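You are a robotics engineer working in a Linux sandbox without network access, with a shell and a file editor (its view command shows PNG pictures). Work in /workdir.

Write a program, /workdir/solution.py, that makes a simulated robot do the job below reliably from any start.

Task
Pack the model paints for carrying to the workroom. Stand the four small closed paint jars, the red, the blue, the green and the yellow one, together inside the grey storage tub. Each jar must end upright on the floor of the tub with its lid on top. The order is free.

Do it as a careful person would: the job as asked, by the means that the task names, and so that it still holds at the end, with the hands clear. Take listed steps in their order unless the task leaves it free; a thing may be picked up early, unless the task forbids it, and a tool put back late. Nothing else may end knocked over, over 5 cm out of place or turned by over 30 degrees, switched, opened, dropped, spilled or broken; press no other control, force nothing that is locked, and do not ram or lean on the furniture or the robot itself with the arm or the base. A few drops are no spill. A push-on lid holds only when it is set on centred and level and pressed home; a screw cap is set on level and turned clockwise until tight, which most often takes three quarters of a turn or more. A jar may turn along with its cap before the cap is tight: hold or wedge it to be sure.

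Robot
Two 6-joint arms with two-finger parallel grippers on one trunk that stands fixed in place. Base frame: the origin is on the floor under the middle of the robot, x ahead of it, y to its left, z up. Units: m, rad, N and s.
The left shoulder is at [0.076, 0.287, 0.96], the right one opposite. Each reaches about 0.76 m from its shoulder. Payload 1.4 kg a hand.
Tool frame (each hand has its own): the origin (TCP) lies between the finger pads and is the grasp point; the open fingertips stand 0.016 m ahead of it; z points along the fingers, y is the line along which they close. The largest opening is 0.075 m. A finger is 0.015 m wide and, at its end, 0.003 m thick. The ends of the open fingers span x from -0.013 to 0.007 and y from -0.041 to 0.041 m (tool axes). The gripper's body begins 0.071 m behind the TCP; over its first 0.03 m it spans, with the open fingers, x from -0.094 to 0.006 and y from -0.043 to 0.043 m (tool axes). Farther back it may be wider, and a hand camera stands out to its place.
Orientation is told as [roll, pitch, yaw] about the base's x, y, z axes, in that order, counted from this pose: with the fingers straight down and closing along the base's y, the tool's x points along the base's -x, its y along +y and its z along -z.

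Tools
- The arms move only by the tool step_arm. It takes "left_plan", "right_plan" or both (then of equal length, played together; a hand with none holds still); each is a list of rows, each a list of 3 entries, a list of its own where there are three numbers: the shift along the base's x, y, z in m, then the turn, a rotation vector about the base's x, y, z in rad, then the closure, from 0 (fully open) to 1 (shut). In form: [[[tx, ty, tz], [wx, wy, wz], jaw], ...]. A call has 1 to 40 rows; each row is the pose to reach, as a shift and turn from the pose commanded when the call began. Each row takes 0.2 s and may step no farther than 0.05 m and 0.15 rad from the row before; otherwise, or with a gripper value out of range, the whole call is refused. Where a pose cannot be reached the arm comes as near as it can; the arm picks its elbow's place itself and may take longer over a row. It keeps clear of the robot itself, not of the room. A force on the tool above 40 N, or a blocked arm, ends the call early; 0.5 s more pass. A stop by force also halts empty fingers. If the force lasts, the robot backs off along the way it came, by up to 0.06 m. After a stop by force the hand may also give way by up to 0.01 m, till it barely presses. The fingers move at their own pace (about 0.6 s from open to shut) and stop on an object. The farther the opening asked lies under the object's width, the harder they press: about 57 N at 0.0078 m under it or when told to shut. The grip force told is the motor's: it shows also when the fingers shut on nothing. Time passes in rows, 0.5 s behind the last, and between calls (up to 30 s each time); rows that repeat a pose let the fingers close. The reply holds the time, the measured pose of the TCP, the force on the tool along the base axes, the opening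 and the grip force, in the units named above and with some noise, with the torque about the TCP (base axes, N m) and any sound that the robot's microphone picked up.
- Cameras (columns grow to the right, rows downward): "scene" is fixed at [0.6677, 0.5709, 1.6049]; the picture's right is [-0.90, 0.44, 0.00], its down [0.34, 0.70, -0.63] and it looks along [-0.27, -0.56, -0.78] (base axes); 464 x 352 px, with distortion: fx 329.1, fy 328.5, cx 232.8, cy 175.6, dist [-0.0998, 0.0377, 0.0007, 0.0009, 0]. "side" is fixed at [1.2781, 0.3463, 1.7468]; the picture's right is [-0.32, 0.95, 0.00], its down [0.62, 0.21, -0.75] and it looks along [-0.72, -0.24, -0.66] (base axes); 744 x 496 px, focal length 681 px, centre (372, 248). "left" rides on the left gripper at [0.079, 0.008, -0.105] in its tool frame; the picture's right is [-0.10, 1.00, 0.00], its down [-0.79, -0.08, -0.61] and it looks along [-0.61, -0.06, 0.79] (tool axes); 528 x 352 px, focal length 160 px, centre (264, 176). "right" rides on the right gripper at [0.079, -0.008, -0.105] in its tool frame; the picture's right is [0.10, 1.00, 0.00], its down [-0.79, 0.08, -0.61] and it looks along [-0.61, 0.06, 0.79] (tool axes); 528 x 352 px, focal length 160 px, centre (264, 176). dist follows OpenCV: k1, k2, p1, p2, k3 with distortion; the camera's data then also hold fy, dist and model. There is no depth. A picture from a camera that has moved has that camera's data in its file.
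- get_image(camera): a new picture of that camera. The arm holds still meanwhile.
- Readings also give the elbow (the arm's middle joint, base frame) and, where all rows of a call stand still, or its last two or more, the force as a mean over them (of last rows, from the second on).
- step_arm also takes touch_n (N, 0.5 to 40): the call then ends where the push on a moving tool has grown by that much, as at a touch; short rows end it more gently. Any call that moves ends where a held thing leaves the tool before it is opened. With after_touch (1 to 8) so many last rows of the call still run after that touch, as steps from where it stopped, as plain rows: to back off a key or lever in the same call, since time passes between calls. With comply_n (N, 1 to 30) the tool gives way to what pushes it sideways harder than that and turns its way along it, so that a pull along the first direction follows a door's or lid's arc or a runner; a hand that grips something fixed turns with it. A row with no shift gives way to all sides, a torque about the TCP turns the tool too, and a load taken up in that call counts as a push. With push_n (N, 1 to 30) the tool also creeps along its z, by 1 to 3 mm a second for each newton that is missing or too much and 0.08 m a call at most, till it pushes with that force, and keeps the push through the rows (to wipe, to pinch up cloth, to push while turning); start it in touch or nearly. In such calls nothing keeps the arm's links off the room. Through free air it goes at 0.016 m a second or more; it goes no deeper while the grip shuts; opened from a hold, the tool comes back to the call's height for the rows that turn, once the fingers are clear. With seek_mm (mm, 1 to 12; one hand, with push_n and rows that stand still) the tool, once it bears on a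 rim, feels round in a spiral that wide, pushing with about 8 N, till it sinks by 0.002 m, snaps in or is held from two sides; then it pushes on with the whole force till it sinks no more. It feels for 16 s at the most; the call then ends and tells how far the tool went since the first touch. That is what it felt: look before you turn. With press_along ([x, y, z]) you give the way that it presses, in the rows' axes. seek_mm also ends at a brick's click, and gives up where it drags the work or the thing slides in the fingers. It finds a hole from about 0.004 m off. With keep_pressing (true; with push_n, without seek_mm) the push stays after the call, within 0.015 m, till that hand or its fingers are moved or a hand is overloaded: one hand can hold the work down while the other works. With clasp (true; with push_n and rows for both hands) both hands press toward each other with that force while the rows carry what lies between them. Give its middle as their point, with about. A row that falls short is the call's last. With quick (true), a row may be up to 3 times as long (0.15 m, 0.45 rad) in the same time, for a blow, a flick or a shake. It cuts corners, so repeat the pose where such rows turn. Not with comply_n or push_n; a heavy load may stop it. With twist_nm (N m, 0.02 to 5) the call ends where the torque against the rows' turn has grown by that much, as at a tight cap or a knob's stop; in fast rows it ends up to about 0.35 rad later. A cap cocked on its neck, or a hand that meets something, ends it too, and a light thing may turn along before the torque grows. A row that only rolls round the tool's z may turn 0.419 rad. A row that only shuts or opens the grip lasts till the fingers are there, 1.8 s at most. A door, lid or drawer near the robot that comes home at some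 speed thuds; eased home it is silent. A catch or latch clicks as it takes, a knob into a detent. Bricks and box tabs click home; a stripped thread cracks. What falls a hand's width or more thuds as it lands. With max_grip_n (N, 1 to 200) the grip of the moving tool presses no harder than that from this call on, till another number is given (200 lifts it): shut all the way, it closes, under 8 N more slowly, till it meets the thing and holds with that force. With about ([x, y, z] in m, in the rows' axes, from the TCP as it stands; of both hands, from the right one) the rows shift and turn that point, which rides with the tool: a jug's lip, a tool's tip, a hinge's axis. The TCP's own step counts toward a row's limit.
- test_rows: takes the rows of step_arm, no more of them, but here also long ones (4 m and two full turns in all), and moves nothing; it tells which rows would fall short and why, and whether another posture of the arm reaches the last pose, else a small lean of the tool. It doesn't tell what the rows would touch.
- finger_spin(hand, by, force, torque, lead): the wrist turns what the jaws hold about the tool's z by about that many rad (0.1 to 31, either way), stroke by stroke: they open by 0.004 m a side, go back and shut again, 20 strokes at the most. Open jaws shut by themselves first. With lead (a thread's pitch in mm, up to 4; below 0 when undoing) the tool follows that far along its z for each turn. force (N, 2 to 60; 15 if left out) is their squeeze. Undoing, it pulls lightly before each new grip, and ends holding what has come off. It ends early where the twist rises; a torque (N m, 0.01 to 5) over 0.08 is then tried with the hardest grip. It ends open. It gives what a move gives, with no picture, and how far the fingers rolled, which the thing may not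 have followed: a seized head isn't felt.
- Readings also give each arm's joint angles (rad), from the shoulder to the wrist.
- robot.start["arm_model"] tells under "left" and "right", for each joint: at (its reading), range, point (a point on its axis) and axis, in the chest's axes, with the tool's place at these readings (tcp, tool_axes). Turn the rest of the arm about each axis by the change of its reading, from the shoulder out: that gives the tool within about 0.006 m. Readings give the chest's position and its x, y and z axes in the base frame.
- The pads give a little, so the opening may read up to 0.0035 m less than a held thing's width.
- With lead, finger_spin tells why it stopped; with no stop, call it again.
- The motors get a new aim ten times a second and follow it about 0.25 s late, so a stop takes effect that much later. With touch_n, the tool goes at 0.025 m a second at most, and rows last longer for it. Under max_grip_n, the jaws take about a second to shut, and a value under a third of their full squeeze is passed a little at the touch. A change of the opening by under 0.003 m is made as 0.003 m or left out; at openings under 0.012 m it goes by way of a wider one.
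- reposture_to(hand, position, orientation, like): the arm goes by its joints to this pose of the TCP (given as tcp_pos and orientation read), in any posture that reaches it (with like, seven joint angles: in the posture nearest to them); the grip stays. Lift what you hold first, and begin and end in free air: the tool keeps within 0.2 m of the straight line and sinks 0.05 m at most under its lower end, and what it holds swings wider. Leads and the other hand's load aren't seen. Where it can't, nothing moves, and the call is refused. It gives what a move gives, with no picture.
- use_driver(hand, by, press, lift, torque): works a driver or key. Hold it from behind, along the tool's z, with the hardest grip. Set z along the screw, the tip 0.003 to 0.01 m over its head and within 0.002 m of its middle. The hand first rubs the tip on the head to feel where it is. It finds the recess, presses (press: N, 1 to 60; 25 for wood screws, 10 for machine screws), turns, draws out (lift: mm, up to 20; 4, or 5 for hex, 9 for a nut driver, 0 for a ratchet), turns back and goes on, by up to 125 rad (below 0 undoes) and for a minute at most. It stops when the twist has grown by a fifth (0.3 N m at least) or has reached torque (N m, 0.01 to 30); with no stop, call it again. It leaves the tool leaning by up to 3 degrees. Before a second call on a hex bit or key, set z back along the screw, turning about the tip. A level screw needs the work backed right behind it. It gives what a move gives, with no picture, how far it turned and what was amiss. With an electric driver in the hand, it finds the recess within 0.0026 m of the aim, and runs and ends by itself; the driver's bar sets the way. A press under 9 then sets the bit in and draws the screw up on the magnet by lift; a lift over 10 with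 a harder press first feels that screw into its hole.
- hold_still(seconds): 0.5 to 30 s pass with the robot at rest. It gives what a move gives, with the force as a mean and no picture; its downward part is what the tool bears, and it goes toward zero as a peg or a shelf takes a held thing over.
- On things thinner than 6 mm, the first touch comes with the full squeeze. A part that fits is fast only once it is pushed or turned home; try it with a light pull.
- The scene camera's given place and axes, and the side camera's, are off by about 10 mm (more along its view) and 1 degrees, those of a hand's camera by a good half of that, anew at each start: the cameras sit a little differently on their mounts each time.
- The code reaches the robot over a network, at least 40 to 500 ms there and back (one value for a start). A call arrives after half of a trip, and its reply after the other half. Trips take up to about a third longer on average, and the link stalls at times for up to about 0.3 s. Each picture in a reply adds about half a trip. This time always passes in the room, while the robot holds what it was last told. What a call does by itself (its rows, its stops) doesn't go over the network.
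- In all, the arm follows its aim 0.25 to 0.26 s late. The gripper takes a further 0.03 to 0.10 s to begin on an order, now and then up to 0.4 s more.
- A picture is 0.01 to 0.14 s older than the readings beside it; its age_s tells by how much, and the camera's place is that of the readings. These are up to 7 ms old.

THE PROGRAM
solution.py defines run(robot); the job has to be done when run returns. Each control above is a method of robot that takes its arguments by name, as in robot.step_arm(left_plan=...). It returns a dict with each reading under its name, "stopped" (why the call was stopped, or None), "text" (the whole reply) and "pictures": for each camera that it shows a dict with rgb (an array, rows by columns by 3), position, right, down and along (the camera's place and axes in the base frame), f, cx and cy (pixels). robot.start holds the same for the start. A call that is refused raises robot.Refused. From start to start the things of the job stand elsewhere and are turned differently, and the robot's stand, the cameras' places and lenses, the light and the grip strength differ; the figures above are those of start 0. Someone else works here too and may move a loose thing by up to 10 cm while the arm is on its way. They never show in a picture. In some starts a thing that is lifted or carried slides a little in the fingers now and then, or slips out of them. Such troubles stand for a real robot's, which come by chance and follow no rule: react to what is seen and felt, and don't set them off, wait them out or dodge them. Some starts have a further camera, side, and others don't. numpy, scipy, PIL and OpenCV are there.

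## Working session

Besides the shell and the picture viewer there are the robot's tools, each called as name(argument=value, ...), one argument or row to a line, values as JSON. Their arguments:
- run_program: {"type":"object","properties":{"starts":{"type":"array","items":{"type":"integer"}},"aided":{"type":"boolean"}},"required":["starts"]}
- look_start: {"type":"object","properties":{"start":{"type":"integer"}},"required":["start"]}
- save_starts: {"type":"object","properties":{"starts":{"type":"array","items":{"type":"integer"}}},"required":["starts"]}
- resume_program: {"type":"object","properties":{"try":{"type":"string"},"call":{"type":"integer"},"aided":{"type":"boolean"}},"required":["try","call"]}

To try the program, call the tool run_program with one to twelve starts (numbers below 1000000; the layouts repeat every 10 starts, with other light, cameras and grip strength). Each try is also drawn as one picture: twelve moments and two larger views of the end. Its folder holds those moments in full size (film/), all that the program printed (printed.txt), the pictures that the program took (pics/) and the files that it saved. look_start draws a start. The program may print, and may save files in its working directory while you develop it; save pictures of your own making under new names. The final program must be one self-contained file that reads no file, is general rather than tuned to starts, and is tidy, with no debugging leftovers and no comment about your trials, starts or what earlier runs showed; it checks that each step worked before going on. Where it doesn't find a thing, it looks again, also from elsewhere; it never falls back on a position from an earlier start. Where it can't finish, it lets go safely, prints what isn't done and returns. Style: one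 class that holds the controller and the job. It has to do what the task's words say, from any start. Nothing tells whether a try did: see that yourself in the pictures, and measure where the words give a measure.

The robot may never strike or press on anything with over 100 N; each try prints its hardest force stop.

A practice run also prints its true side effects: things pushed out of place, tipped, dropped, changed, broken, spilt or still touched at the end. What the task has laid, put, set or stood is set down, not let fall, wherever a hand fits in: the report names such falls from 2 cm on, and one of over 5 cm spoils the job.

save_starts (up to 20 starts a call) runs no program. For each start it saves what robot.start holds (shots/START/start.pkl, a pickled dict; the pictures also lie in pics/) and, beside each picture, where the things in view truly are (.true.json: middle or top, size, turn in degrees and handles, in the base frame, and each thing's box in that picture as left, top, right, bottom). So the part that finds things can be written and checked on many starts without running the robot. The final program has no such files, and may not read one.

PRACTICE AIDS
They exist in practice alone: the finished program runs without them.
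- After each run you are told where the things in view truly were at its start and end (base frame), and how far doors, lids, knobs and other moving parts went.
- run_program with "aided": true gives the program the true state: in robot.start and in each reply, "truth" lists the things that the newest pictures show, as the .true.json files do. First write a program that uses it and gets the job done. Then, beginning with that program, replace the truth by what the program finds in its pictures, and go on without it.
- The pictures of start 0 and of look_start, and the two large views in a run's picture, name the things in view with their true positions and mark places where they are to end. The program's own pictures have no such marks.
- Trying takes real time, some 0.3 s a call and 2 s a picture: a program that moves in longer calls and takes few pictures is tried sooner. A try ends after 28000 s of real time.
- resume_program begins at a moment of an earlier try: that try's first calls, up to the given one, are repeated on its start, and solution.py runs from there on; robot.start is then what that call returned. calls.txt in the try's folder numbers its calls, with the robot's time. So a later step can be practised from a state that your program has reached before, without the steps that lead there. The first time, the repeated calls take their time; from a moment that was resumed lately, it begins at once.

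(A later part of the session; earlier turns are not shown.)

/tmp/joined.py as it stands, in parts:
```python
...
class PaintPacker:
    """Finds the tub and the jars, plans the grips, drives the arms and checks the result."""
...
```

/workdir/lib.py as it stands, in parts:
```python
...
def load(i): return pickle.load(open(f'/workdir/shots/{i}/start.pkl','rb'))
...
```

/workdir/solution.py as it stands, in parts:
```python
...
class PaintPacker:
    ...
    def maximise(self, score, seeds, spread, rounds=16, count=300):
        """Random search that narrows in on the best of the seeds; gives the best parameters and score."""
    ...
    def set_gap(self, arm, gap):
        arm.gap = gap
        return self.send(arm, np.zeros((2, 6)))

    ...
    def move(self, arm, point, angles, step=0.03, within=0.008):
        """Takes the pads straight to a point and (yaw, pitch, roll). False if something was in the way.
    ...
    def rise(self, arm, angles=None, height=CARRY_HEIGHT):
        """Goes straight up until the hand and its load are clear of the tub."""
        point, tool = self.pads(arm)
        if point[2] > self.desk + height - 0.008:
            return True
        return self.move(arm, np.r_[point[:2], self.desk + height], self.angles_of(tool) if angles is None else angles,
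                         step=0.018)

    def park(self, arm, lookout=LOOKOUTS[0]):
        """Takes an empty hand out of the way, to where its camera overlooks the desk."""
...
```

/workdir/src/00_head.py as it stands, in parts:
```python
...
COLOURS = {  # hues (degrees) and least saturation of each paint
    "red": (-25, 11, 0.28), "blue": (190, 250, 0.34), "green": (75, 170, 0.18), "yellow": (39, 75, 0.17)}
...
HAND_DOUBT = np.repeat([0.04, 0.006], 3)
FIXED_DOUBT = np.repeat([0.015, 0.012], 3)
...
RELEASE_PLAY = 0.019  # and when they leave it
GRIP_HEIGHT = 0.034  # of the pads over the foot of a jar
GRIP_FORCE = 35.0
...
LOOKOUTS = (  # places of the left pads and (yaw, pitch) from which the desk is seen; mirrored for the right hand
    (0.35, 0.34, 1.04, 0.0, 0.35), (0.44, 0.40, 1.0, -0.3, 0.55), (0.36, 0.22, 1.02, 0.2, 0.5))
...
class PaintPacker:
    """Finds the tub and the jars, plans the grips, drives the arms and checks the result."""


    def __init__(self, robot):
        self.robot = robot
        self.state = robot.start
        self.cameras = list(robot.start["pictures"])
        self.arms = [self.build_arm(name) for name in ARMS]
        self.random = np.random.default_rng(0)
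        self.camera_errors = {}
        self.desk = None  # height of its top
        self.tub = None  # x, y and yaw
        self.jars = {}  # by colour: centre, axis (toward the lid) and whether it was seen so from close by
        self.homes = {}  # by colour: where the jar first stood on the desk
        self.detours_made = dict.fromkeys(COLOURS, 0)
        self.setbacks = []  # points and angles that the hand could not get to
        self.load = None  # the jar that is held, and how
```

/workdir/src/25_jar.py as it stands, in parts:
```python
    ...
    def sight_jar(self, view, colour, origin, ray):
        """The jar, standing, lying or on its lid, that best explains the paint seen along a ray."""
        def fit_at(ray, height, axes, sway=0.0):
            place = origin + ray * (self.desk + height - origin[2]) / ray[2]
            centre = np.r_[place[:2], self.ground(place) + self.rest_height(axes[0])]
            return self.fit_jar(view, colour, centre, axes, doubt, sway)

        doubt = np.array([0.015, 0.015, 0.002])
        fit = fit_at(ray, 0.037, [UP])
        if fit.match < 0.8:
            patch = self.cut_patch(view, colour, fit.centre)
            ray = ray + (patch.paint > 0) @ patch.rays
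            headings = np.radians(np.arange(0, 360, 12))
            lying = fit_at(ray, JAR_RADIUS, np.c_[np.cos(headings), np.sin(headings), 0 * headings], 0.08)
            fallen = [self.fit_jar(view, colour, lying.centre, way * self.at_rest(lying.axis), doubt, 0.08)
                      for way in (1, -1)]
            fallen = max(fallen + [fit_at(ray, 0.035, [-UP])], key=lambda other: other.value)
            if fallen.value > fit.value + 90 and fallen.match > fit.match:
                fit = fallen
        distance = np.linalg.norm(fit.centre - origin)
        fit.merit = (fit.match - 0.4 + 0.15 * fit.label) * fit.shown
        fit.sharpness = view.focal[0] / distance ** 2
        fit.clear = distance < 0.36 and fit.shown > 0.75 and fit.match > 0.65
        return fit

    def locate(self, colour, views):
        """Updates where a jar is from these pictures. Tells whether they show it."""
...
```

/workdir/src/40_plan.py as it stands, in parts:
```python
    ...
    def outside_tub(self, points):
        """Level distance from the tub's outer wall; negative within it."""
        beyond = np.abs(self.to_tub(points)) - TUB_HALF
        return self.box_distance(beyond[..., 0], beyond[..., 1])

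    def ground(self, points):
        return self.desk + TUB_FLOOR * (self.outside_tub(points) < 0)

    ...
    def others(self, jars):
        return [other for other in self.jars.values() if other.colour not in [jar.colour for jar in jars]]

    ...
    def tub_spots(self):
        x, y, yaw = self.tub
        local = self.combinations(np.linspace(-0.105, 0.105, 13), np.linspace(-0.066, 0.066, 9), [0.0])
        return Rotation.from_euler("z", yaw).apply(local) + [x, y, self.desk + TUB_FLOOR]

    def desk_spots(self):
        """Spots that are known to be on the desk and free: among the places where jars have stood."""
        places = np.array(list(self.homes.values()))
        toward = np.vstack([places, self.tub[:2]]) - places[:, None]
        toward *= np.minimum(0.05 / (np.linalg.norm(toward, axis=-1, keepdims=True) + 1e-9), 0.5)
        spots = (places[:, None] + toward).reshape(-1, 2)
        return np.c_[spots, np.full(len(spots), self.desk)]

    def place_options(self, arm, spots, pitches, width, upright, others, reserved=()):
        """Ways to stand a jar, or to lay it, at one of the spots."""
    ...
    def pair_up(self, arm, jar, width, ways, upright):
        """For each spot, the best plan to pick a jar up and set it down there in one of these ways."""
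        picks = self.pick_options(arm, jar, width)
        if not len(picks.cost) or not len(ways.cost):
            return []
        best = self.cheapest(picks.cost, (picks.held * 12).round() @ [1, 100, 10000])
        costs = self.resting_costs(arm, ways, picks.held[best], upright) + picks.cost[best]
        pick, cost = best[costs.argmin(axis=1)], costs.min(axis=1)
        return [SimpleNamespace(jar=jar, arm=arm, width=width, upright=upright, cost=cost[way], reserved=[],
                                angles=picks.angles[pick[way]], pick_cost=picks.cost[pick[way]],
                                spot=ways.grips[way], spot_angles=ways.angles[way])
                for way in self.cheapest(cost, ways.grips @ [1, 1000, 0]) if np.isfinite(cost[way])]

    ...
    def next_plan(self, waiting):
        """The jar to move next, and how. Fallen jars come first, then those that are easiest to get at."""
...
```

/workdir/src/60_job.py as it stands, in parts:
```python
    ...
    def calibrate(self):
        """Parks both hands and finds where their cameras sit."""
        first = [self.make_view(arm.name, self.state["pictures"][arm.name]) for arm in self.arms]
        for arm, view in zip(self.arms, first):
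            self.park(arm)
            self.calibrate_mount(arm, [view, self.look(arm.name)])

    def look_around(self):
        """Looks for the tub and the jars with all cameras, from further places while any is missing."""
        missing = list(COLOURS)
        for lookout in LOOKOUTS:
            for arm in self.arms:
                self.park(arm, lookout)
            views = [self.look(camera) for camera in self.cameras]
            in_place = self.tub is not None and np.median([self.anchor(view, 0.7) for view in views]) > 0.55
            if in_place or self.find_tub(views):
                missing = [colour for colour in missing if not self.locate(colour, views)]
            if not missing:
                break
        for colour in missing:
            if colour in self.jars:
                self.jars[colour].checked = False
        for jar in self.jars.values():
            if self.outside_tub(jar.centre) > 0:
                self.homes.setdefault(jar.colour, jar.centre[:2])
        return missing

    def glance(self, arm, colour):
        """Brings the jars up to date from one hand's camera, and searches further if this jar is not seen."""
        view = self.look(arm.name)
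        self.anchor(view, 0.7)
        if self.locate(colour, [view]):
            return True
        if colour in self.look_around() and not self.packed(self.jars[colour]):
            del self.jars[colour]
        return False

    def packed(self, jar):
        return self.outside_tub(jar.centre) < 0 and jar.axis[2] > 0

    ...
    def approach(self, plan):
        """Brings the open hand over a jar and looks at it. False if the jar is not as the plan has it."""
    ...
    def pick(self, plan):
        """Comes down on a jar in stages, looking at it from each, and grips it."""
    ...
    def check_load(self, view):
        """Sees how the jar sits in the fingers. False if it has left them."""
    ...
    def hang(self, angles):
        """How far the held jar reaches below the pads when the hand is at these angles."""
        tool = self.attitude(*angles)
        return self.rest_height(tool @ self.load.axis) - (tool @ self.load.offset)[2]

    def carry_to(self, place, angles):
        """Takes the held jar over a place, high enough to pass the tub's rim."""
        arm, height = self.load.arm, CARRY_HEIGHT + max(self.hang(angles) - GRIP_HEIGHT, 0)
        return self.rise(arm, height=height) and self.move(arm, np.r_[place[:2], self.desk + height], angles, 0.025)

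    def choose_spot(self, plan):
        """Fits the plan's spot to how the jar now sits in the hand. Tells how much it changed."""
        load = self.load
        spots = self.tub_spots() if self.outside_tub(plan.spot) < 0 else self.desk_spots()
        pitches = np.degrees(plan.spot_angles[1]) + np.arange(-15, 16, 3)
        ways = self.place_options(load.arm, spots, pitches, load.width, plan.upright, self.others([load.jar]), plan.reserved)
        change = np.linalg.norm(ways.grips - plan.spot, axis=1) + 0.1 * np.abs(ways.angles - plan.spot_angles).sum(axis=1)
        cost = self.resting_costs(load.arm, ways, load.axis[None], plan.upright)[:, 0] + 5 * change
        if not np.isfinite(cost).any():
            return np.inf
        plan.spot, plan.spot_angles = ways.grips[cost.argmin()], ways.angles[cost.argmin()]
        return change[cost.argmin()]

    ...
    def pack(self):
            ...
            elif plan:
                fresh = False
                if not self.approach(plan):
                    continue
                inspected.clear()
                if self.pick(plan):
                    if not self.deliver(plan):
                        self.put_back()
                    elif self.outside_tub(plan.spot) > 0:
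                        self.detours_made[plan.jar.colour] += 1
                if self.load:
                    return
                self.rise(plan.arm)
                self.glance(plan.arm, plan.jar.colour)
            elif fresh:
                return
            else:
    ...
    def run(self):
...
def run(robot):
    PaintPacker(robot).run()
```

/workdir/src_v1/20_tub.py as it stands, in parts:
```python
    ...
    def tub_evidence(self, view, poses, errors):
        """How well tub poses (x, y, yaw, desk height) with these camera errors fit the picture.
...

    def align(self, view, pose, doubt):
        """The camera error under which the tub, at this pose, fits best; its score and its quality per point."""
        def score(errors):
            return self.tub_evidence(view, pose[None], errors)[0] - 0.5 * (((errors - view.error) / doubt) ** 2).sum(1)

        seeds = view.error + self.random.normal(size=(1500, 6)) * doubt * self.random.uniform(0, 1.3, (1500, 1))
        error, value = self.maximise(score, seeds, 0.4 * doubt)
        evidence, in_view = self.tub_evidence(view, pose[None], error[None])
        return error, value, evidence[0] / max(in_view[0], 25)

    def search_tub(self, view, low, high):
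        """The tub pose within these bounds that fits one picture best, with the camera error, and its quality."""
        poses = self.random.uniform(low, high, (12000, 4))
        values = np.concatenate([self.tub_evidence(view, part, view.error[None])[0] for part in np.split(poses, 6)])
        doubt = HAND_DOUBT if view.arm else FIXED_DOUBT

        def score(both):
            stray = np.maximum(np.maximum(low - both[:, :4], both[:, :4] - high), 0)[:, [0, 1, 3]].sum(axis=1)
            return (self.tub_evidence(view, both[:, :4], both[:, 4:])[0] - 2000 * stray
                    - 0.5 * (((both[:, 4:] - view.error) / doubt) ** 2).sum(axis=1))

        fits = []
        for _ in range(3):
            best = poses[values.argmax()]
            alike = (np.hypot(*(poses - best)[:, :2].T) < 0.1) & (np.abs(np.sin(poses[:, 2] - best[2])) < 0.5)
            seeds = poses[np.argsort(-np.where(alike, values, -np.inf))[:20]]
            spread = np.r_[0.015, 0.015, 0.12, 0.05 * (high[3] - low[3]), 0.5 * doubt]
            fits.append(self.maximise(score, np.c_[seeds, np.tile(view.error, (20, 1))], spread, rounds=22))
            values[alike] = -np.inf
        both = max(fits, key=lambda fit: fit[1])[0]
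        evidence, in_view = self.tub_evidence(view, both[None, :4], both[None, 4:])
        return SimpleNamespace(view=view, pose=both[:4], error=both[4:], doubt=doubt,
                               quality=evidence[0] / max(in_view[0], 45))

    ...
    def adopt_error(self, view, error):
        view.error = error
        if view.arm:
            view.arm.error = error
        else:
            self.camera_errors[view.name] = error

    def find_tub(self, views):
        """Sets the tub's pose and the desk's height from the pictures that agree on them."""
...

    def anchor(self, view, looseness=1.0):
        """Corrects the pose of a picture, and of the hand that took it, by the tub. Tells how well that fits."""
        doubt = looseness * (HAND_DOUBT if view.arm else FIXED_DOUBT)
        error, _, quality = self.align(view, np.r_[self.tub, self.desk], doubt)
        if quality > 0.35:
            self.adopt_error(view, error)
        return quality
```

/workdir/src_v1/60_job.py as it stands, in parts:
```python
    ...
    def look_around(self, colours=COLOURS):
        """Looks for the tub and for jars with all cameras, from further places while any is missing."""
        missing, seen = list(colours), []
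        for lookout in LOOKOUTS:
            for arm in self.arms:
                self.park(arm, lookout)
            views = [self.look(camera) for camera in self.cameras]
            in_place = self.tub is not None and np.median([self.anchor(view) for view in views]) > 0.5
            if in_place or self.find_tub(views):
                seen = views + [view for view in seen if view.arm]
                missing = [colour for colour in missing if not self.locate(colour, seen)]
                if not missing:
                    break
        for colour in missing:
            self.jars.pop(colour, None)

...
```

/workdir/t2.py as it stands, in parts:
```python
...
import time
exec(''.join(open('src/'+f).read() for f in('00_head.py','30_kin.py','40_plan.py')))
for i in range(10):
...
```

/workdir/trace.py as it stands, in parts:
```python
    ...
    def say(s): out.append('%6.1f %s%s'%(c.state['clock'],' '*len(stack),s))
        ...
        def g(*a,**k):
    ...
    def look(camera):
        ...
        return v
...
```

```bash
cd /workdir && cp -r src src_v2 && python - <<'E'
import re
def sub(f,a,b):
    s=open('src/'+f).read();assert s.count(a)==1,(f,a,s.count(a));open('src/'+f,'w').write(s.replace(a,b))
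def between(f,a,b,new):
    s=open('src/'+f).read();i=s.index(a);j=s.index(b,i) if b else len(s);open('src/'+f,'w').write(s[:i]+new+s[j:])
sub('00_head.py','GRIP_HEIGHT = 0.034','GRIP_HEIGHT = 0.03')
sub('00_head.py','checks the result."""\n\n\n','checks the result."""\n\n')
sub('00_head.py','# the jar that is held, and how\n','# the jar that is held, and how\n\n')
between('20_tub.py','    def align(','    def search_tub','')
sub('20_tub.py','self.anchor(view, 0.7)','self.anchor(view)')
between('20_tub.py','    def anchor(',None,'''    def anchor(self, view):
        """Corrects the pose of a picture, and of the hand that took it, by the tub. False if the tub isn't there."""
        pose, doubt = np.r_[self.tub, self.desk][None], 0.7 * (HAND_DOUBT if view.arm else FIXED_DOUBT)

        def score(errors):
            return self.tub_evidence(view, pose, errors)[0] - 0.5 * (((errors - view.error) / doubt) ** 2).sum(axis=1)

        seeds = view.error + self.random.normal(size=(1500, 6)) * doubt * self.random.uniform(0, 1.3, (1500, 1))
        error = self.maximise(score, seeds, 0.4 * doubt)[0]
        (evidence, _), (in_view, expected) = self.tub_evidence(view, pose, np.array([error, view.error]))
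        fits = evidence > max(9, in_view * (0.55 if view.arm else 0.42))
        if fits:
            self.adopt_error(view, error)
        return fits or expected < 30
''')
sub('25_jar.py','if fit.match < 0.8:','if fit.match < 0.8 or fit.label < 0.4:')
between('60_job.py','    def look_around','    def packed','''    def survey(self):
        """Takes a picture with every camera, and finds the tub anew unless they show it in its place."""
        views = [self.look(camera) for camera in self.cameras]
        if self.tub is None or np.mean([self.anchor(view) for view in views]) < 0.6:
            self.find_tub(views)
        return views

    def look_around(self):
        """Looks for the tub and the jars with all cameras, from further places while any is missing."""
        missing = list(COLOURS)
        for lookout in LOOKOUTS:
            for arm in self.arms:
                self.park(arm, lookout)
            views = self.survey()
            if self.tub is not None:
                missing = [colour for colour in missing if not self.locate(colour, views)]
            if not missing:
                break
        for jar in list(self.jars.values()):
            if jar.colour in missing and self.packed(jar):
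                jar.checked = False
            elif jar.colour in missing:
                del self.jars[jar.colour]
            elif self.outside_tub(jar.centre) > 0:
                self.homes.setdefault(jar.colour, jar.centre[:2])

    def look_from(self, arm):
        """A picture by a hand's camera, anchored on the tub, which is looked for if it isn't in its place."""
        view = self.look(arm.name)
        if self.anchor(view):
            return view
        return self.survey()[self.cameras.index(arm.name)]

    def glance(self, arm, colour):
        """Looks for a jar with one hand's camera. If that doesn't show it, looks around and gives False."""
        if self.locate(colour, [self.look_from(arm)]):
            return True
        self.look_around()
        return False

''')
sub('60_job.py','''            view = self.look(arm.name)
            if self.anchor(view, 0.7) < 0.55 and self.outside_tub(plan.spot) < 0:
                return False
            if not self.check_load(view):
''','''            if not self.check_load(self.look_from(arm)):
''')
sub('60_job.py','spots = self.tub_spots() if self.outside_tub(plan.spot) < 0 else','spots = self.tub_spots() if plan.into_tub else')
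sub('60_job.py','elif self.outside_tub(plan.spot) > 0:','elif not plan.into_tub:')
sub('40_plan.py','spot=ways.grips[way], spot_angles=ways.angles[way])','spot=ways.grips[way], spot_angles=ways.angles[way],\n                                into_tub=self.outside_tub(ways.grips[way]) < 0)')
E
cat > exp_drop.py <<'E'


def EXPERIMENT(c):
    """Topples some jars on the desk or in the tub, then runs the job."""
    rng=np.random.default_rng(int(abs(c.state['right_tcp_pos'][1])*1e4)+int(c.state['pictures']['scene']['f']*100))
    c.calibrate();c.look_around();todo=list(COLOURS)
    for where in MODES:
        for _ in range(3):
            plan=c.next_plan([c.jars[k] for k in todo if k in c.jars])
            if c.approach(plan) and c.pick(plan): break
            c.rise(plan.arm);c.glance(plan.arm,plan.jar.colour)
        arm=plan.arm;todo.remove(plan.jar.colour);p=np.degrees(c.load.angles[1])
        if c.rise(arm,c.load.angles) and c.check_load(c.look(arm.name)):
            spots=c.tub_spots() if where=='tub' else c.desk_spots()
            ways=c.place_options(arm,spots,[q for q in(p+42,p+48,p-42) if q<60],c.load.width,True,c.others([c.load.jar]))
            ok=np.flatnonzero((ways.cost<ways.cost.min()+2)&(ways.grips[:,0]>.42)&(ways.grips[:,1]*arm.side>-.1))
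            k=rng.choice(ok) if len(ok) else ways.cost.argmin();g,a=ways.grips[k],ways.angles[k]
            if c.carry_to(g,a):
                c.look_from(arm);c.move(arm,np.r_[g[:2],c.ground(g)+c.hang(a)+rng.uniform(.01,.03)],a,.015,.004)
        c.set_gap(arm,.056);c.load=None;c.rise(arm);c.look_from(arm)
    c.say('=========');c.jars={};c.calibrate=lambda:None;c.run()
E
(cat src/*.py trace.py exp_drop.py; echo "MODES=['desk','desk','tub']") > solution.py; python -c "import solution"
```

```text
(no output)
```

run_program(
  starts=[40,41,42,43,44,45,46,47],
  aided=true,
)

```text
start 40: the program ran to its end; ended at 373 s after 268 calls; force stops 0; side effects: none; picture: runs/008_start40/film.png
truly, at the start (base frame, m): paint pot middle [0.403, -0.238, 0.78], turned -171.0 degrees; tub top [0.497, 0.007, 0.76], turned -11.0 degrees; paint pot middle [0.527, -0.233, 0.78], turned 68.0 degrees; paint pot middle [0.455, 0.176, 0.78], turned -91.0 degrees; paint pot middle [0.465, 0.38, 0.78], turned 46.0 degrees; storage tub middle [0.497, 0.007, 0.811], turned -11.0 degrees
truly, at the end (base frame, m): paint pot middle [0.565, -0.054, 0.784], turned 170.0 degrees; tub top [0.497, 0.007, 0.76], turned -11.0 degrees; paint pot middle [0.604, 0.03, 0.784], turned 80.0 degrees; paint pot middle [0.387, -0.008, 0.784], turned -151.0 degrees; paint pot middle [0.491, 0.049, 0.784], turned -81.0 degrees; storage tub middle [0.497, 0.007, 0.811], turned -11.0 degrees
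truly, parts that move: calculator zero key slides from 0 (shut) to 2 (open) mm: -0 at the start, -0 to -0 on the way, -0 at the end; calculator point key slides from 0 (shut) to 2 (open) mm: -0 at the start, -0 to -0 on the way, -0 at the end; calculator one key slides from 0 (shut) to 2 (open) mm: -0 at the start, -0 to -0 on the way, -0 at the end; calculator equals key slides from 0 (shut) to 2 (open) mm: -0 at the start, -0 to -0 on the way, -0 at the end; calculator two key slides from 0 (shut) to 2 (open) mm: -0 at the start, -0 to -0 on the way, -0 at the end; calculator four key slides from 0 (shut) to 2 (open) mm: -0 at the start, -0 to -0 on the way, -0 at the end; calculator plus key slides from 0 (shut) to 2 (open) mm: -0 at the start, -0 to -0 on the way, -0 at the end; calculator three key slides from 0 (shut) to 2 (open) mm: -0 at the start, -0 to -0 on the way, -0 at the end
Done: all four jars stand upright in the tub.
t=372 276MB locate@181 approach@187 anchor@201 anchor@201 !!slip@213 move@213 deliver@213 anchor@216 anchor@216 anchor@222 anchor@222

start 41: the program ran to its end; ended at 502 s after 357 calls; force stops 0; side effects: none; picture: runs/008_start41/film.png
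truly, at the start (base frame, m): paint pot middle [0.521, -0.285, 0.78], turned 73.0 degrees; tub top [0.426, -0.022, 0.76], turned -10.0 degrees; paint pot middle [0.419, -0.286, 0.78], turned 122.0 degrees; paint pot middle [0.55, 0.305, 0.78], turned 57.0 degrees; paint pot middle [0.379, 0.28, 0.78], turned -86.0 degrees; storage tub middle [0.426, -0.022, 0.811], turned -10.0 degrees
truly, at the end (base frame, m): paint pot middle [0.354, 0.044, 0.784], turned 35.0 degrees; tub top [0.426, -0.022, 0.76], turned -10.0 degrees; paint pot middle [0.451, -0.072, 0.784], turned -124.0 degrees; paint pot middle [0.516, -0.007, 0.784], turned 53.0 degrees; paint pot middle [0.321, -0.044, 0.784], turned -86.0 degrees; storage tub middle [0.426, -0.022, 0.811], turned -10.0 degrees; desk lamp middle [0.655, -0.4, 1.041], turned 90.0 degrees; usb stick middle [0.64, -0.21, 0.76], turned 160.0 degrees; model lorry middle [0.67, 0.25, 0.776], turned 110.0 degrees; desk lamp switch middle [0.692, -0.37, 0.783], turned to -0.0 degrees (shut 0.0, open 40.0)
truly, parts that move: desk lamp switch turns from 0 (shut) to 40 (open) degrees: -0 at the start, -0 to -0 on the way, -0 at the end; desk lamp arm turns from -15 (shut) to 35 (open) degrees: 0.1 at the start, 0.1 to 0.1 on the way, 0.1 at the end; calculator plus key slides from 0 (shut) to 2 (open) mm: -0 at the start, -0 to -0 on the way, -0 at the end; calculator minus key slides from 0 (shut) to 2 (open) mm: -0 at the start, -0 to -0 on the way, -0 at the end; calculator zero key slides from 0 (shut) to 2 (open) mm: -0 at the start, -0 to -0 on the way, -0 at the end; calculator point key slides from 0 (shut) to 2 (open) mm: -0 at the start, -0 to -0 on the way, -0 at the end; calculator one key slides from 0 (shut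) to 2 (open) mm: -0 at the start, -0 to -0 on the way, -0 at the end; calculator equals key slides from 0 (shut) to 2 (open) mm: -0 at the start, -0 to -0 on the way, -0 at the end
Done: all four jars stand upright in the tub.
t=501 292MB anchor@53 anchor@53 anchor@53 anchor@53 anchor@53 deliver@191 deliver@246 !!slip@333 move@333 deliver@333 !!slip@353 move@353 deliver@353 !!slip@459 move@459 deliver@459

start 42: the program ran to its end; ended at 625 s after 392 calls; force stops 0; side effects: none; picture: runs/008_start42/film.png
truly, at the start (base frame, m): paint pot middle [0.453, -0.402, 0.78], turned -66.0 degrees; tub top [0.549, 0.032, 0.76], turned 172.0 degrees; paint pot middle [0.623, -0.353, 0.78], turned -145.0 degrees; paint pot middle [0.521, 0.275, 0.78], turned -7.0 degrees; paint pot middle [0.558, 0.397, 0.78], turned 91.0 degrees; storage tub middle [0.549, 0.032, 0.811], turned 172.0 degrees
truly, at the end (base frame, m): paint pot middle [0.662, -0.033, 0.784], turned 131.0 degrees; tub top [0.551, 0.03, 0.76], turned 172.0 degrees; paint pot middle [0.601, -0.029, 0.784], turned -154.0 degrees; paint pot middle [0.528, 0.094, 0.784], turned 146.0 degrees; paint pot middle [0.44, -0.024, 0.784], turned 66.0 degrees
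truly, parts that move: desk lamp switch turns from 0 (shut) to 40 (open) degrees: -0 at the start, -0 to -0 on the way, -0 at the end; calculator zero key slides from 0 (shut) to 2 (open) mm: -0 at the start, -0 to -0 on the way, -0 at the end; calculator point key slides from 0 (shut) to 2 (open) mm: -0 at the start, -0 to -0 on the way, -0 at the end; calculator one key slides from 0 (shut) to 2 (open) mm: -0 at the start, -0 to -0 on the way, -0 at the end; calculator equals key slides from 0 (shut) to 2 (open) mm: -0 at the start, -0 to -0 on the way, -0 at the end; calculator two key slides from 0 (shut) to 2 (open) mm: -0 at the start, -0 to -0 on the way, -0 at the end; calculator plus key slides from 0 (shut) to 2 (open) mm: -0 at the start, -0 to -0 on the way, -0 at the end; calculator three key slides from 0 (shut) to 2 (open) mm: -0 at the start, -0 to -0 on the way, -0 at the end
Done: all four jars stand upright in the tub.
t=615 315MB anchor@53 anchor@53 anchor@53 anchor@53 anchor@53 locate@217 track@241 pick@241 locate@244 locate@262 locate@326 !!slip@364 move@364 deliver@364 locate@380 !!slip@414 move@414 deliver@414 locate@427 move@457 pick@457 locate@470 !!short@535 !!short@537 locate@537 !!short@607 !!short@609 locate@609

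start 43: the program ran to its end; ended at 1027 s after 692 calls; force stops 0; side effects: paint tipped; picture: runs/008_start43/film.png
truly, at the start (base frame, m): paint pot middle [0.483, -0.383, 0.78], turned -32.0 degrees; tub top [0.514, -0.084, 0.76], turned -95.0 degrees; paint pot middle [0.461, -0.283, 0.78], turned -177.0 degrees; paint pot middle [0.558, 0.17, 0.78], turned 75.0 degrees; paint pot middle [0.369, 0.315, 0.78], turned -86.0 degrees; storage tub middle [0.514, -0.084, 0.811], turned -95.0 degrees
truly, at the end (base frame, m): paint pot middle [0.591, -0.116, 0.784], turned 48.0 degrees; tub top [0.514, -0.084, 0.76], turned -95.0 degrees; paint pot middle [0.534, -0.032, 0.778], turned -47.0 degrees; paint pot middle [0.508, -0.151, 0.784], turned 7.0 degrees; paint pot middle [0.493, 0.019, 0.784], turned -127.0 degrees; storage tub middle [0.514, -0.084, 0.811], turned -95.0 degrees; usb stick middle [0.69, -0.31, 0.76], turned 160.0 degrees
truly, parts that move: desk lamp switch turns from 0 (shut) to 40 (open) degrees: -0 at the start, -0 to -0 on the way, -0 at the end; calculator zero key slides from 0 (shut) to 2 (open) mm: -0 at the start, -0 to -0 on the way, -0 at the end; desk lamp arm turns from -15 (shut) to 35 (open) degrees: 0.1 at the start, 0.1 to 0.1 on the way, 0.1 at the end; calculator plus key slides from 0 (shut) to 2 (open) mm: -0 at the start, -0 to -0 on the way, -0 at the end; calculator equals key slides from 0 (shut) to 2 (open) mm: -0 at the start, -0 to -0 on the way, -0 at the end; calculator point key slides from 0 (shut) to 2 (open) mm: -0 at the start, -0 to -0 on the way, -0 at the end; calculator minus key slides from 0 (shut) to 2 (open) mm: -0 at the start, -0 to -0 on the way, -0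 at the end; calculator three key slides from 0 (shut) to 2 (open) mm: -0 at the start, -0 to -0 on the way, -0 at the end
Done: all four jars stand upright in the tub.
t=1026 360MB !!slip@40 move@40 track@88 pick@88 deliver@168 deliver@218 deliver@269 deliver@318 deliver@365 deliver@413 deliver@461 deliver@510 deliver@562 deliver@616 deliver@665 deliver@715 deliver@765 approach@801 approach@993 approach@1021

start 44: the program ran to its end; ended at 596 s after 391 calls; force stops 0; side effects: paint tipped; picture: runs/008_start44/film.png
truly, at the start (base frame, m): paint pot middle [0.436, -0.206, 0.78], turned -173.0 degrees; tub top [0.58, 0.0, 0.76], turned 90.0 degrees; paint pot middle [0.586, -0.182, 0.78], turned -179.0 degrees; paint pot middle [0.592, 0.363, 0.78], turned 118.0 degrees; paint pot middle [0.5, 0.183, 0.78], turned 170.0 degrees; storage tub middle [0.58, 0.0, 0.811], turned 90.0 degrees
truly, at the end (base frame, m): paint pot middle [0.587, 0.087, 0.784], turned -110.0 degrees; tub top [0.58, 0.0, 0.76], turned 90.0 degrees; paint pot middle [0.546, 0.044, 0.778], turned -29.0 degrees; paint pot middle [0.575, -0.046, 0.784], turned -55.0 degrees; paint pot middle [0.631, -0.023, 0.784], turned -143.0 degrees
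truly, parts that move: calculator zero key slides from 0 (shut) to 2 (open) mm: -0 at the start, -0 to -0 on the way, -0 at the end; calculator point key slides from 0 (shut) to 2 (open) mm: -0 at the start, -0 to -0 on the way, -0 at the end; calculator one key slides from 0 (shut) to 2 (open) mm: -0 at the start, -0 to -0 on the way, -0 at the end; calculator two key slides from 0 (shut) to 2 (open) mm: -0 at the start, -0 to -0 on the way, -0 at the end; calculator equals key slides from 0 (shut) to 2 (open) mm: -0 at the start, -0 to -0 on the way, -0 at the end; calculator four key slides from 0 (shut) to 2 (open) mm: -0 at the start, -0 to -0 on the way, -0 at the end; calculator three key slides from 0 (shut) to 2 (open) mm: -0 at the start, -0 to -0 on the way, -0 at the end; calculator five key slides from 0 (shut) to 2 (open) mm: -0 at the start, -0 to -0 on the way, -0 at the end
Done: all four jars stand upright in the tub.
t=595 318MB track@31 pick@31 locate@34 locate@170 locate@225 !!slip@262 move@262 deliver@262 locate@275 locate@346 !!slip@378 move@378 deliver@378 locate@386 locate@441 locate@494 locate@568

start 45: the program ran to its end; ended at 375 s after 255 calls; force stops 0; side effects: none; picture: runs/008_start45/film.png
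truly, at the start (base frame, m): paint pot middle [0.449, -0.231, 0.78], turned 85.0 degrees; tub top [0.472, -0.003, 0.76], turned -5.0 degrees; paint pot middle [0.595, -0.254, 0.78], turned -142.0 degrees; paint pot middle [0.515, 0.362, 0.78], turned -157.0 degrees; paint pot middle [0.537, 0.217, 0.78], turned 92.0 degrees; storage tub middle [0.472, -0.003, 0.811], turned -5.0 degrees
truly, at the end (base frame, m): paint pot middle [0.413, 0.048, 0.784], turned 33.0 degrees; tub top [0.472, -0.003, 0.76], turned -5.0 degrees; paint pot middle [0.564, -0.011, 0.784], turned -128.0 degrees; paint pot middle [0.39, -0.042, 0.784], turned 179.0 degrees; paint pot middle [0.501, 0.008, 0.784], turned 78.0 degrees; storage tub middle [0.472, -0.003, 0.811], turned -5.0 degrees
truly, parts that move: calculator zero key slides from 0 (shut) to 2 (open) mm: -0 at the start, -0 to -0 on the way, -0 at the end; calculator point key slides from 0 (shut) to 2 (open) mm: -0 at the start, -0 to -0 on the way, -0 at the end; calculator one key slides from 0 (shut) to 2 (open) mm: -0 at the start, -0 to -0 on the way, -0 at the end; calculator equals key slides from 0 (shut) to 2 (open) mm: -0 at the start, -0 to -0 on the way, -0 at the end; calculator two key slides from 0 (shut) to 2 (open) mm: -0 at the start, -0 to -0 on the way, -0 at the end; calculator four key slides from 0 (shut) to 2 (open) mm: -0 at the start, -0 to -0 on the way, -0 at the end; calculator plus key slides from 0 (shut) to 2 (open) mm: -0 at the start, -0 to -0 on the way, -0 at the end; calculator three key slides from 0 (shut) to 2 (open) mm: -0 at the start, -0 to -0 on the way, -0 at the end
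Done: all four jars stand upright in the tub.
t=367 274MB locate@192 anchor@198 approach@198 locate@254 anchor@260 approach@260 locate@361 anchor@367 anchor@367

start 46: the program ran to its end; ended at 433 s after 268 calls; force stops 0; side effects: none; picture: runs/008_start46/film.png
truly, at the start (base frame, m): paint pot middle [0.439, -0.262, 0.78], turned 38.0 degrees; tub top [0.421, 0.018, 0.76], turned -175.0 degrees; paint pot middle [0.508, -0.289, 0.78], turned 146.0 degrees; paint pot middle [0.551, 0.203, 0.78], turned -64.0 degrees; paint pot middle [0.449, 0.173, 0.78], turned -88.0 degrees; storage tub middle [0.421, 0.018, 0.811], turned -175.0 degrees
truly, at the end (base frame, m): paint pot middle [0.37, -0.041, 0.784], turned 81.0 degrees; tub top [0.424, 0.009, 0.76], turned -171.0 degrees; paint pot middle [0.536, 0.009, 0.784], turned -39.0 degrees; paint pot middle [0.497, 0.085, 0.784], turned 76.0 degrees; paint pot middle [0.385, 0.051, 0.784], turned 141.0 degrees; desk lamp middle [0.655, -0.45, 1.041], turned 90.0 degrees; storage tub middle [0.424, 0.009, 0.811], turned -171.0 degrees; usb stick middle [0.64, -0.26, 0.76], turned 160.0 degrees; model lorry middle [0.67, 0.2, 0.776], turned 110.0 degrees; desk lamp arm middle [0.646, -0.134, 1.292], turned to 0.1 degrees (shut -15.0, open 35.0); desk lamp switch middle [0.692, -0.42, 0.783], turned to -0.0 degrees (shut 0.0, open 40.0)
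truly, parts that move: desk lamp switch turns from 0 (shut) to 40 (open) degrees: -0 at the start, -0 to -0 on the way, -0 at the end; desk lamp arm turns from -15 (shut) to 35 (open) degrees: 0.1 at the start, 0.1 to 0.1 on the way, 0.1 at the end; calculator plus key slides from 0 (shut) to 2 (open) mm: -0 at the start, -0 to -0 on the way, -0 at the end; calculator minus key slides from 0 (shut) to 2 (open) mm: -0 at the start, -0 to -0 on the way, -0 at the end; calculator equals key slides from 0 (shut) to 2 (open) mm: -0 at the start, -0 to -0 on the way, -0 at the end; calculator zero key slides from 0 (shut) to 2 (open) mm: -0 at the start, -0 to -0 on the way, -0 at the end; calculator point key slides from 0 (shut) to 2 (open) mm: -0 at the start, -0 to -0 on the way, -0 at the end; calculator one key slides from 0 (shut) to 2 (open) mm: -0 at the start, -0 to -0 on the way, -0 at the end
Done: all four jars stand upright in the tub.
t=431 275MB move@79 pick@79 move@81 !!slip@105 move@105 !!the right forearm leant on something, up to 12 N']@211 !!'the right forearm leant on something, up to 8 N']@212 !!'the right forearm leant on something, up to 7 N']@213 !!'the right forearm leant on something, up to 9 N']@214 !!the right forearm leant on

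start 47: the program ran to its end; ended at 380 s after 273 calls; force stops 0; side effects: none; picture: runs/008_start47/film.png
truly, at the start (base frame, m): paint pot middle [0.559, -0.297, 0.78], turned 78.0 degrees; tub top [0.429, 0.026, 0.76], turned -89.0 degrees; paint pot middle [0.513, -0.195, 0.78], turned -142.0 degrees; paint pot middle [0.562, 0.227, 0.78], turned -147.0 degrees; paint pot middle [0.499, 0.351, 0.78], turned 172.0 degrees; storage tub middle [0.429, 0.026, 0.811], turned -89.0 degrees; desk lamp middle [0.655, -0.45, 1.041], turned 90.0 degrees
truly, at the end (base frame, m): paint pot middle [0.477, -0.048, 0.784], turned 12.0 degrees; tub top [0.429, 0.026, 0.76], turned -89.0 degrees; paint pot middle [0.482, 0.126, 0.784], turned 172.0 degrees; paint pot middle [0.382, 0.061, 0.784], turned 109.0 degrees; paint pot middle [0.381, -0.072, 0.784], turned -129.0 degrees; desk lamp middle [0.655, -0.45, 1.041], turned 90.0 degrees; storage tub middle [0.429, 0.026, 0.811], turned -89.0 degrees; usb stick middle [0.64, -0.26, 0.76], turned 160.0 degrees; desk lamp switch middle [0.692, -0.42, 0.783], turned to -0.0 degrees (shut 0.0, open 40.0); desk lamp arm middle [0.646, -0.134, 1.292], turned to 0.1 degrees (shut -15.0, open 35.0); model lorry middle [0.67, 0.2, 0.776], turned 110.0 degrees
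truly, parts that move: desk lamp switch turns from 0 (shut) to 40 (open) degrees: -0 at the start, -0 to -0 on the way, -0 at the end; desk lamp arm turns from -15 (shut) to 35 (open) degrees: 0.1 at the start, 0.1 to 0.1 on the way, 0.1 at the end; calculator zero key slides from 0 (shut) to 2 (open) mm: -0 at the start, -0 to -0 on the way, -0 at the end; calculator point key slides from 0 (shut) to 2 (open) mm: -0 at the start, -0 to -0 on the way, -0 at the end; calculator one key slides from 0 (shut) to 2 (open) mm: -0 at the start, -0 to -0 on the way, -0 at the end; calculator equals key slides from 0 (shut) to 2 (open) mm: -0 at the start, -0 to -0 on the way, -0 at the end; calculator two key slides from 0 (shut) to 2 (open) mm: -0 at the start, -0 to -0 on the way, -0 at the end; calculator four key slides from 0 (shut) to 2 (open) mm: -0 at the start, -0 to -0 on the way, -0 at the end
Done: all four jars stand upright in the tub.
t=379 282MB anchor@48 anchor@48
```

```bash
cd /workdir && cat > tr.sh <<'E'
#!/bin/bash
# tr.sh run t0 t1 [grep -v pattern]
awk -v a=$2 -v b=$3 '$1>=a && $1<=b' runs/$1/out.txt | grep -v " z 0\.\|${4:-XXXX}" | tr -s ' ' | cut -c1-${W:-150}
E
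chmod +x tr.sh; ./tr.sh 008_start46 62 84 "fit_jar\|track"; echo; ./tr.sh 008_start46 195 222 "fit_jar\|track"
```

```text
 68.2 move right [ 0.439 -0.265 0.932] [-0.344 0.175 0. ] => True n2 miss [-0.4 0.1 -0.1] F[-2.8, -0.6, -0.3] gap 0.061
 68.2 pic 13 right [0.437, -0.263, 0.78]/0 [0.476, -0.229, 0.773]/90 [0.551, 0.203, 0.78]/0 [0.449, 0.173, 0.78]/0
 68.2 anchor right => True [-0.2 3. -0.1] [-1. -2. -0.]
 68.2 locate red [right] => True [ 0.435 -0.265 0.781] [[0.0, 0.0, 1.0], True]
 68.2 /approach => True
 68.2 pick <red right [ 0.439 -0.265 0.781] [-20. 10. 0.]->[0.437 0.002 0.791] [ 9. 10. 0.] c0.7>
 71.8 move right [ 0.435 -0.265 0.847] [-0.342 0.175 0. ] 0.012 0.005 => True n1 miss [ 2.1 -0.7 4.3] F[-0.6, 0.3, 1.9] gap 0.061
 71.8 pic 14 right [0.437, -0.263, 0.78]/0 [0.476, -0.229, 0.773]/90 [0.551, 0.203, 0.78]/0 [0.449, 0.173, 0.78]/0
 73.8 move right [ 0.435 -0.265 0.824] [-0.342 0.175 0. ] 0.012 0.002 => True n1 miss [ 1.3 -1.3 0. ] F[-2.2, -0.4, 2.2] gap 0.061
 73.8 pic 15 right [0.437, -0.263, 0.78]/0 [0.476, -0.229, 0.773]/90 [0.551, 0.203, 0.78]/0 [0.449, 0.173, 0.78]/0
 79.5 move right [ 0.436 -0.265 0.787] [-0.342 0.175 0. ] 0.012 0.002 => False n4 miss [1.1 5.2 8.8] F[-7.6, -0.9, 30.9] gap 0.0607
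 79.5 /pick => False
 81.9 move right [ 0.437 -0.259 0.932] [-0.335 0.16 0.031] => False n1 miss [ -7.4 -16.4 -58.7] F[0.4, 0.0, -2.2] gap 0.061
 81.9 pic 16 right [0.437, -0.263, 0.78]/0 [0.481, -0.237, 0.774]/90 [0.551, 0.203, 0.78]/0 [0.449, 0.173, 0.78]/0
 81.9 anchor right => True [-0.2 2.6 -0.5] [-3. -1. -0.]
 81.9 locate red [right] => True [ 0.434 -0.265 0.781] [[0.0, 0.0, 1.0], True]
 81.9 next_plan [red green yellow] => <red right [ 0.434 -0.265 0.781] [60. 0. 0.]->[0.42 0.001 0.791] [25. 0. 0.] c0.6>
 81.9 approach <red right [ 0.434 -0.265 0.781] [60. 0. 0.]->[0.42 0.001 0.791] [25. 0. 0.] c0.6>

 196.0 move right [ 0.389 -0.299 0.932] [ 0.72 0.698 -0.087] => True n2 miss [-0.3 -0.5 -0.8] F[-1.1, 0.5, -2.7] gap 0.0341
 196.0 pic 37 right [0.396, -0.291, 0.924]/90 [0.481, -0.237, 0.774]/90 [0.443, 0.0, 0.778]/90 [0.449, 0.173, 0.78]/0
 196.0 check_load right => True [0. 0. 6.] [ 0.734 0. -0.679]
 201.1 move right [ 0.51 -0.025 0.932] [ 2.382 -0.611 0. ] 0.025 => True n1 miss [ 2.3 -1.7 7.2] F[-9.9, -12.2, -3.1] gap 0.0341
 201.1 pic 38 right [0.52, -0.035, 0.932]/15 [0.481, -0.237, 0.774]/90 [0.443, 0.0, 0.778]/90 [0.449, 0.173, 0.78]/0
 201.1 anchor right => True [-0.8 1.9 -0.1] [ 3. -9. -3.]
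 201.1 check_load right => True [ 0. -0. 7.] [ 0.71 0. -0.704]
 201.1 choose_spot <red right [ 0.396 -0.294 0.774] [ 41. 45. -10.]->[ 0.354 -0.055 0.791] [100. -35. 0.] c6.4> => 0.222
 205.0 move right [ 0.354 -0.055 0.932] [ 1.742 -0.611 0. ] 0.025 => True n1 miss [ 3.1 1.2 -4.2] F[6.2, 10.1, -0.5] gap 0.0341
 205.0 pic 39 right [0.363, -0.055, 0.922]/23 [0.481, -0.237, 0.774]/90 [0.443, 0.0, 0.778]/90 [0.449, 0.173, 0.78]/0
 205.0 anchor right => True [-1.2 0.4 -0.5] [ 2. -10. 1.]
 205.0 check_load right => True [3. 0. 4.] [ 0.697 0. -0.717]
 205.0 choose_spot <red right [ 0.396 -0.294 0.774] [ 41. 45. -10.]->[ 0.354 -0.055 0.791] [100. -35. 0.] c6.4> => 0.000
 205.0 set_down [ 0.354 -0.055 0.791] [ 1.742 -0.611 0. ]
 209.4 move right [ 0.354 -0.055 0.837] [ 1.742 -0.611 0. ] 0.018 0.004 => True n2 miss [-0.5 0.1 -3.4] F[-4.5, -6.8, 0.0] gap 0.0341
 211.0 !! None ['the right forearm leant on something, up to 12 N']
 211.0 move right [ 0.354 -0.055 0.795] [ 1.742 -0.611 0. ] 0.012 0.050 => True n1 miss [ 3.8 6.8 12.2] F[-2.4, -2.5, 3.0] gap 0.0341
 212.2 !! None ['the right forearm leant on something, up to 8 N']
 213.3 !! None ['the right forearm leant on something, up to 7 N']
 214.5 !! None ['the right forearm leant on something, up to 9 N']
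 215.7 !! None ['the right forearm leant on something, up to 11 N']
 216.9 !! None ['the right forearm leant on something, up to 9 N']
 218.1 !! None ['the right forearm leant on something, up to 11 N']
 219.3 !! None ['the right forearm leant on something, up to 10 N']
 220.5 !! None ['the right forearm leant on something, up to 10 N']
 221.5 !! None ['the right forearm leant on something, up to 10 N']
```

```bash
cd /workdir && W=110 ./tr.sh 008_start41 48 62; echo; W=110 ./tr.sh 008_start45 192 199
```

```text
 48.0 move right [ 0.528 -0.287 0.93 ] [-0.227 -0.087 0. ] => True n1 miss [-1.1 -0.6 -6.7] F[8.7, 0.0, 0.2] g
 48.0 pic 10 right [0.52, -0.285, 0.919]/7 [0.419, -0.286, 0.78]/0 [0.55, 0.305, 0.78]/0 [0.379, 0.28, 0.78]/0
 48.0 fit_jar => red[ 0.527 -0.287 0.921] ax[-0.11 -0.01 0.99] m0.85 s0.99 l0.68
 48.0 check_load right => True [-0. 0. 3.] [ 0.083 -0. -0.997]
 53.2 move right [ 0.531 -0.233 0.93 ] [ 1.712 0.646 -0.105] 0.025 => True n2 miss [ 0.4 -0. -1.5] F[1.8, 0.2,
 53.2 pic 11 right [0.525, -0.229, 0.925]/42 [0.419, -0.286, 0.78]/0 [0.55, 0.305, 0.78]/0 [0.379, 0.28, 0.78]
 53.2 anchor right => False [0.4 2.6 0.9] [ 6. -2. -0.]
 53.2 pic 12 scene [0.525, -0.229, 0.925]/42 [0.419, -0.286, 0.78]/0 [0.55, 0.305, 0.78]/0 [0.379, 0.28, 0.78]
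 53.2 pic 13 right [0.525, -0.229, 0.925]/42 [0.419, -0.286, 0.78]/0 [0.55, 0.305, 0.78]/0 [0.379, 0.28, 0.78]
 53.2 pic 14 left [0.525, -0.229, 0.925]/42 [0.419, -0.286, 0.78]/0 [0.55, 0.305, 0.78]/0 [0.379, 0.28, 0.78]/
 53.2 pic 15 side [0.525, -0.229, 0.925]/42 [0.419, -0.286, 0.78]/0 [0.55, 0.305, 0.78]/0 [0.379, 0.28, 0.78]/
 53.2 anchor scene => False [ 0.4 0.1 -0.7] [-17. -1. 1.]
 53.2 anchor right => False [0.4 2.6 0.9] [ 6. -2. -0.]
 53.2 anchor left => True [ 0.1 -2.6 -1.7] [-3. -1. 1.]
 53.2 anchor side => True [-0. 0.2 0.8] [-6. -3. -9.]
 53.2 anchor scene => False [ 0.4 0.1 -0.7] [-17. -1. 1.]
 53.2 anchor right => False [-0.2 1.1 -0.2] [ 2. 1. -1.]
 53.2 anchor left => True [ 0. -2.6 -2.1] [ 1. -0. 1.]
 53.2 anchor side => True [-0.4 -0.9 0.3] [-17. -4. 2.]
 53.2 find_tub [scene right left side] => True [ 0.431 -0.022 2.971] 0.7557535905132541

 192.9 move right [ 0.454 -0.196 0.925] [ 1.481 0.785 -0.175] => True n2 miss [-0. 1.1 1.7] F[4.1, -0.6, -0.3]
 192.9 pic 39 right [0.456, -0.195, 0.774]/90 [0.564, -0.011, 0.784]/0 [0.493, 0.322, 0.774]/90 [0.537, 0.217,
 192.9 anchor right => True [ 0.5 -0.7 0.3] [-5. -2. -6.]
 192.9 locate red [right] => False [ 0.454 -0.196 0.768] [[-0.15, -0.99, 0.0], False]
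 192.9 look_around 
 197.3 move right [ 0.35 -0.34 0.945] [-0. 0.35 0. ] => True n1 miss [-4.2 0.1 2.8] F[-2.2, 0.1, -1.7] gap 0.0
 198.7 move right [ 0.35 -0.34 1.04] [-0. 0.35 0. ] => True n1 miss [-1.2 -0.3 1.3] F[-5.6, 0.2, -5.0] gap 0.0
 198.7 pic 40 scene [0.456, -0.195, 0.774]/90 [0.564, -0.011, 0.784]/0 [0.493, 0.322, 0.774]/90 [0.537, 0.217,
 198.7 pic 41 right [0.456, -0.195, 0.774]/90 [0.564, -0.011, 0.784]/0 [0.493, 0.322, 0.774]/90 [0.537, 0.217,
 198.7 pic 42 left [0.456, -0.195, 0.774]/90 [0.564, -0.011, 0.784]/0 [0.493, 0.322, 0.774]/90 [0.537, 0.217, 
 198.7 pic 43 side [0.456, -0.195, 0.774]/90 [0.564, -0.011, 0.784]/0 [0.493, 0.322, 0.774]/90 [0.537, 0.217, 
 198.7 anchor scene => False [ 0.3 -0.3 -0.7] [-1. -3. -7.]
 198.7 anchor right => True [0.6 0.3 0.8] [-4. -2. -6.]
 198.7 anchor left => True [-1.8 -2.3 0.1] [ 1. -2. -4.]
 198.7 anchor side => True [-0.2 -0.5 -0.1] [2. 7. 4.]
 198.7 locate red [scene right left side] => True [ 0.453 -0.196 0.768] [[-0.17, -0.99, 0.0], False]
 198.7 locate blue [scene right left side] => True [ 0.56 -0.012 0.779] [[0.0, 0.0, 1.0], False]
 198.7 locate green [scene right left side] => True [0.491 0.324 0.768] [[-0.94, 0.34, 0.0], False]
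 198.7 locate yellow [scene right left side] => True [0.535 0.219 0.775] [[0.0, 0.0, 1.0], False]
 198.7 /look_around => None
 198.7 /approach => False
 198.7 next_plan [red green yellow] => <green left [0.491 0.324 0.768] [-22. 45. 10.]->[ 0.378 -0.045 0.784] [
 198.7 approach <green left [0.491 0.324 0.768] [-22. 45. 10.]->[ 0.378 -0.045 0.784] [ 43. -35. 0.] c6.2>
```

```bash
cd /workdir && ls runs/008_start46/film; python - <<'E'
import sys;sys.argv=['x']
from dev import *
s=load(0);m=s['arm_model']['right'];c=PaintPacker(SimpleNamespace(start=s));print(c.arms[1])
A=np.array(m['tool_axes']).T
print(((np.array(m['point'])-m['tcp'])@A).round(3));print((np.array(m['axis'])@A).round(2))
E
cat runs/00[678]_*/out.txt | grep " move .*=> True" | sed -E 's/.*F\[[^,]*, [^,]*, ([^]]*)\].*/\1/' | sort -g | tail -12 | tr '\n' ' '; grep -l leant runs/*/out.txt
```

```text
00_0s.png
01_35s.png
02_57s.png
03_74s.png
04_100s.png
05_130s.png
06_163s.png
07_201s.png
08_252s.png
09_298s.png
10_370s.png
11_433s.png
namespace(name='right', side=np.float64(-1.0), base=array([ 0.0599, -0.3001]), shoulder=(np.float64(0.019960210419732553), np.float64(0.9601)), upper=np.float64(0.2640153404633905), fore=np.float64(0.2522725906633537), neck=np.float64(0.0739939029039832), wrist=array([-0.044 ,  0.    , -0.1663]), gap=0.075, sag=array([0., 0., 0.]), mount=array([0., 0., 0.]), error=array([0., 0., 0., 0., 0., 0.]), limits=array([[-1.536 ,  2.0594],
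       [ 0.25  ,  2.8145],
       [-1.2959,  1.7759],
       [-1.5359,  1.5359],
       [-2.0595,  2.0595]]))
[[ 0.241 -0.154  0.103]
 [ 0.223 -0.144  0.062]
 [ 0.223 -0.144  0.062]
 [ 0.175 -0.118 -0.196]
 [-0.044  0.    -0.24 ]
 [-0.079  0.019 -0.166]
 [-0.044  0.    -0.131]]
[[-0.    0.   -1.  ]
 [ 0.48  0.88  0.  ]
 [ 0.    0.    0.  ]
 [ 0.48  0.88  0.  ]
 [ 0.48  0.88  0.  ]
 [ 0.88 -0.48  0.  ]
 [-0.   -0.    1.  ]]
3.9 3.9 3.9 3.9 4.0 4.1 4.2 4.2 4.2 4.4 4.7 5.2 runs/008_start46/out.txt
```

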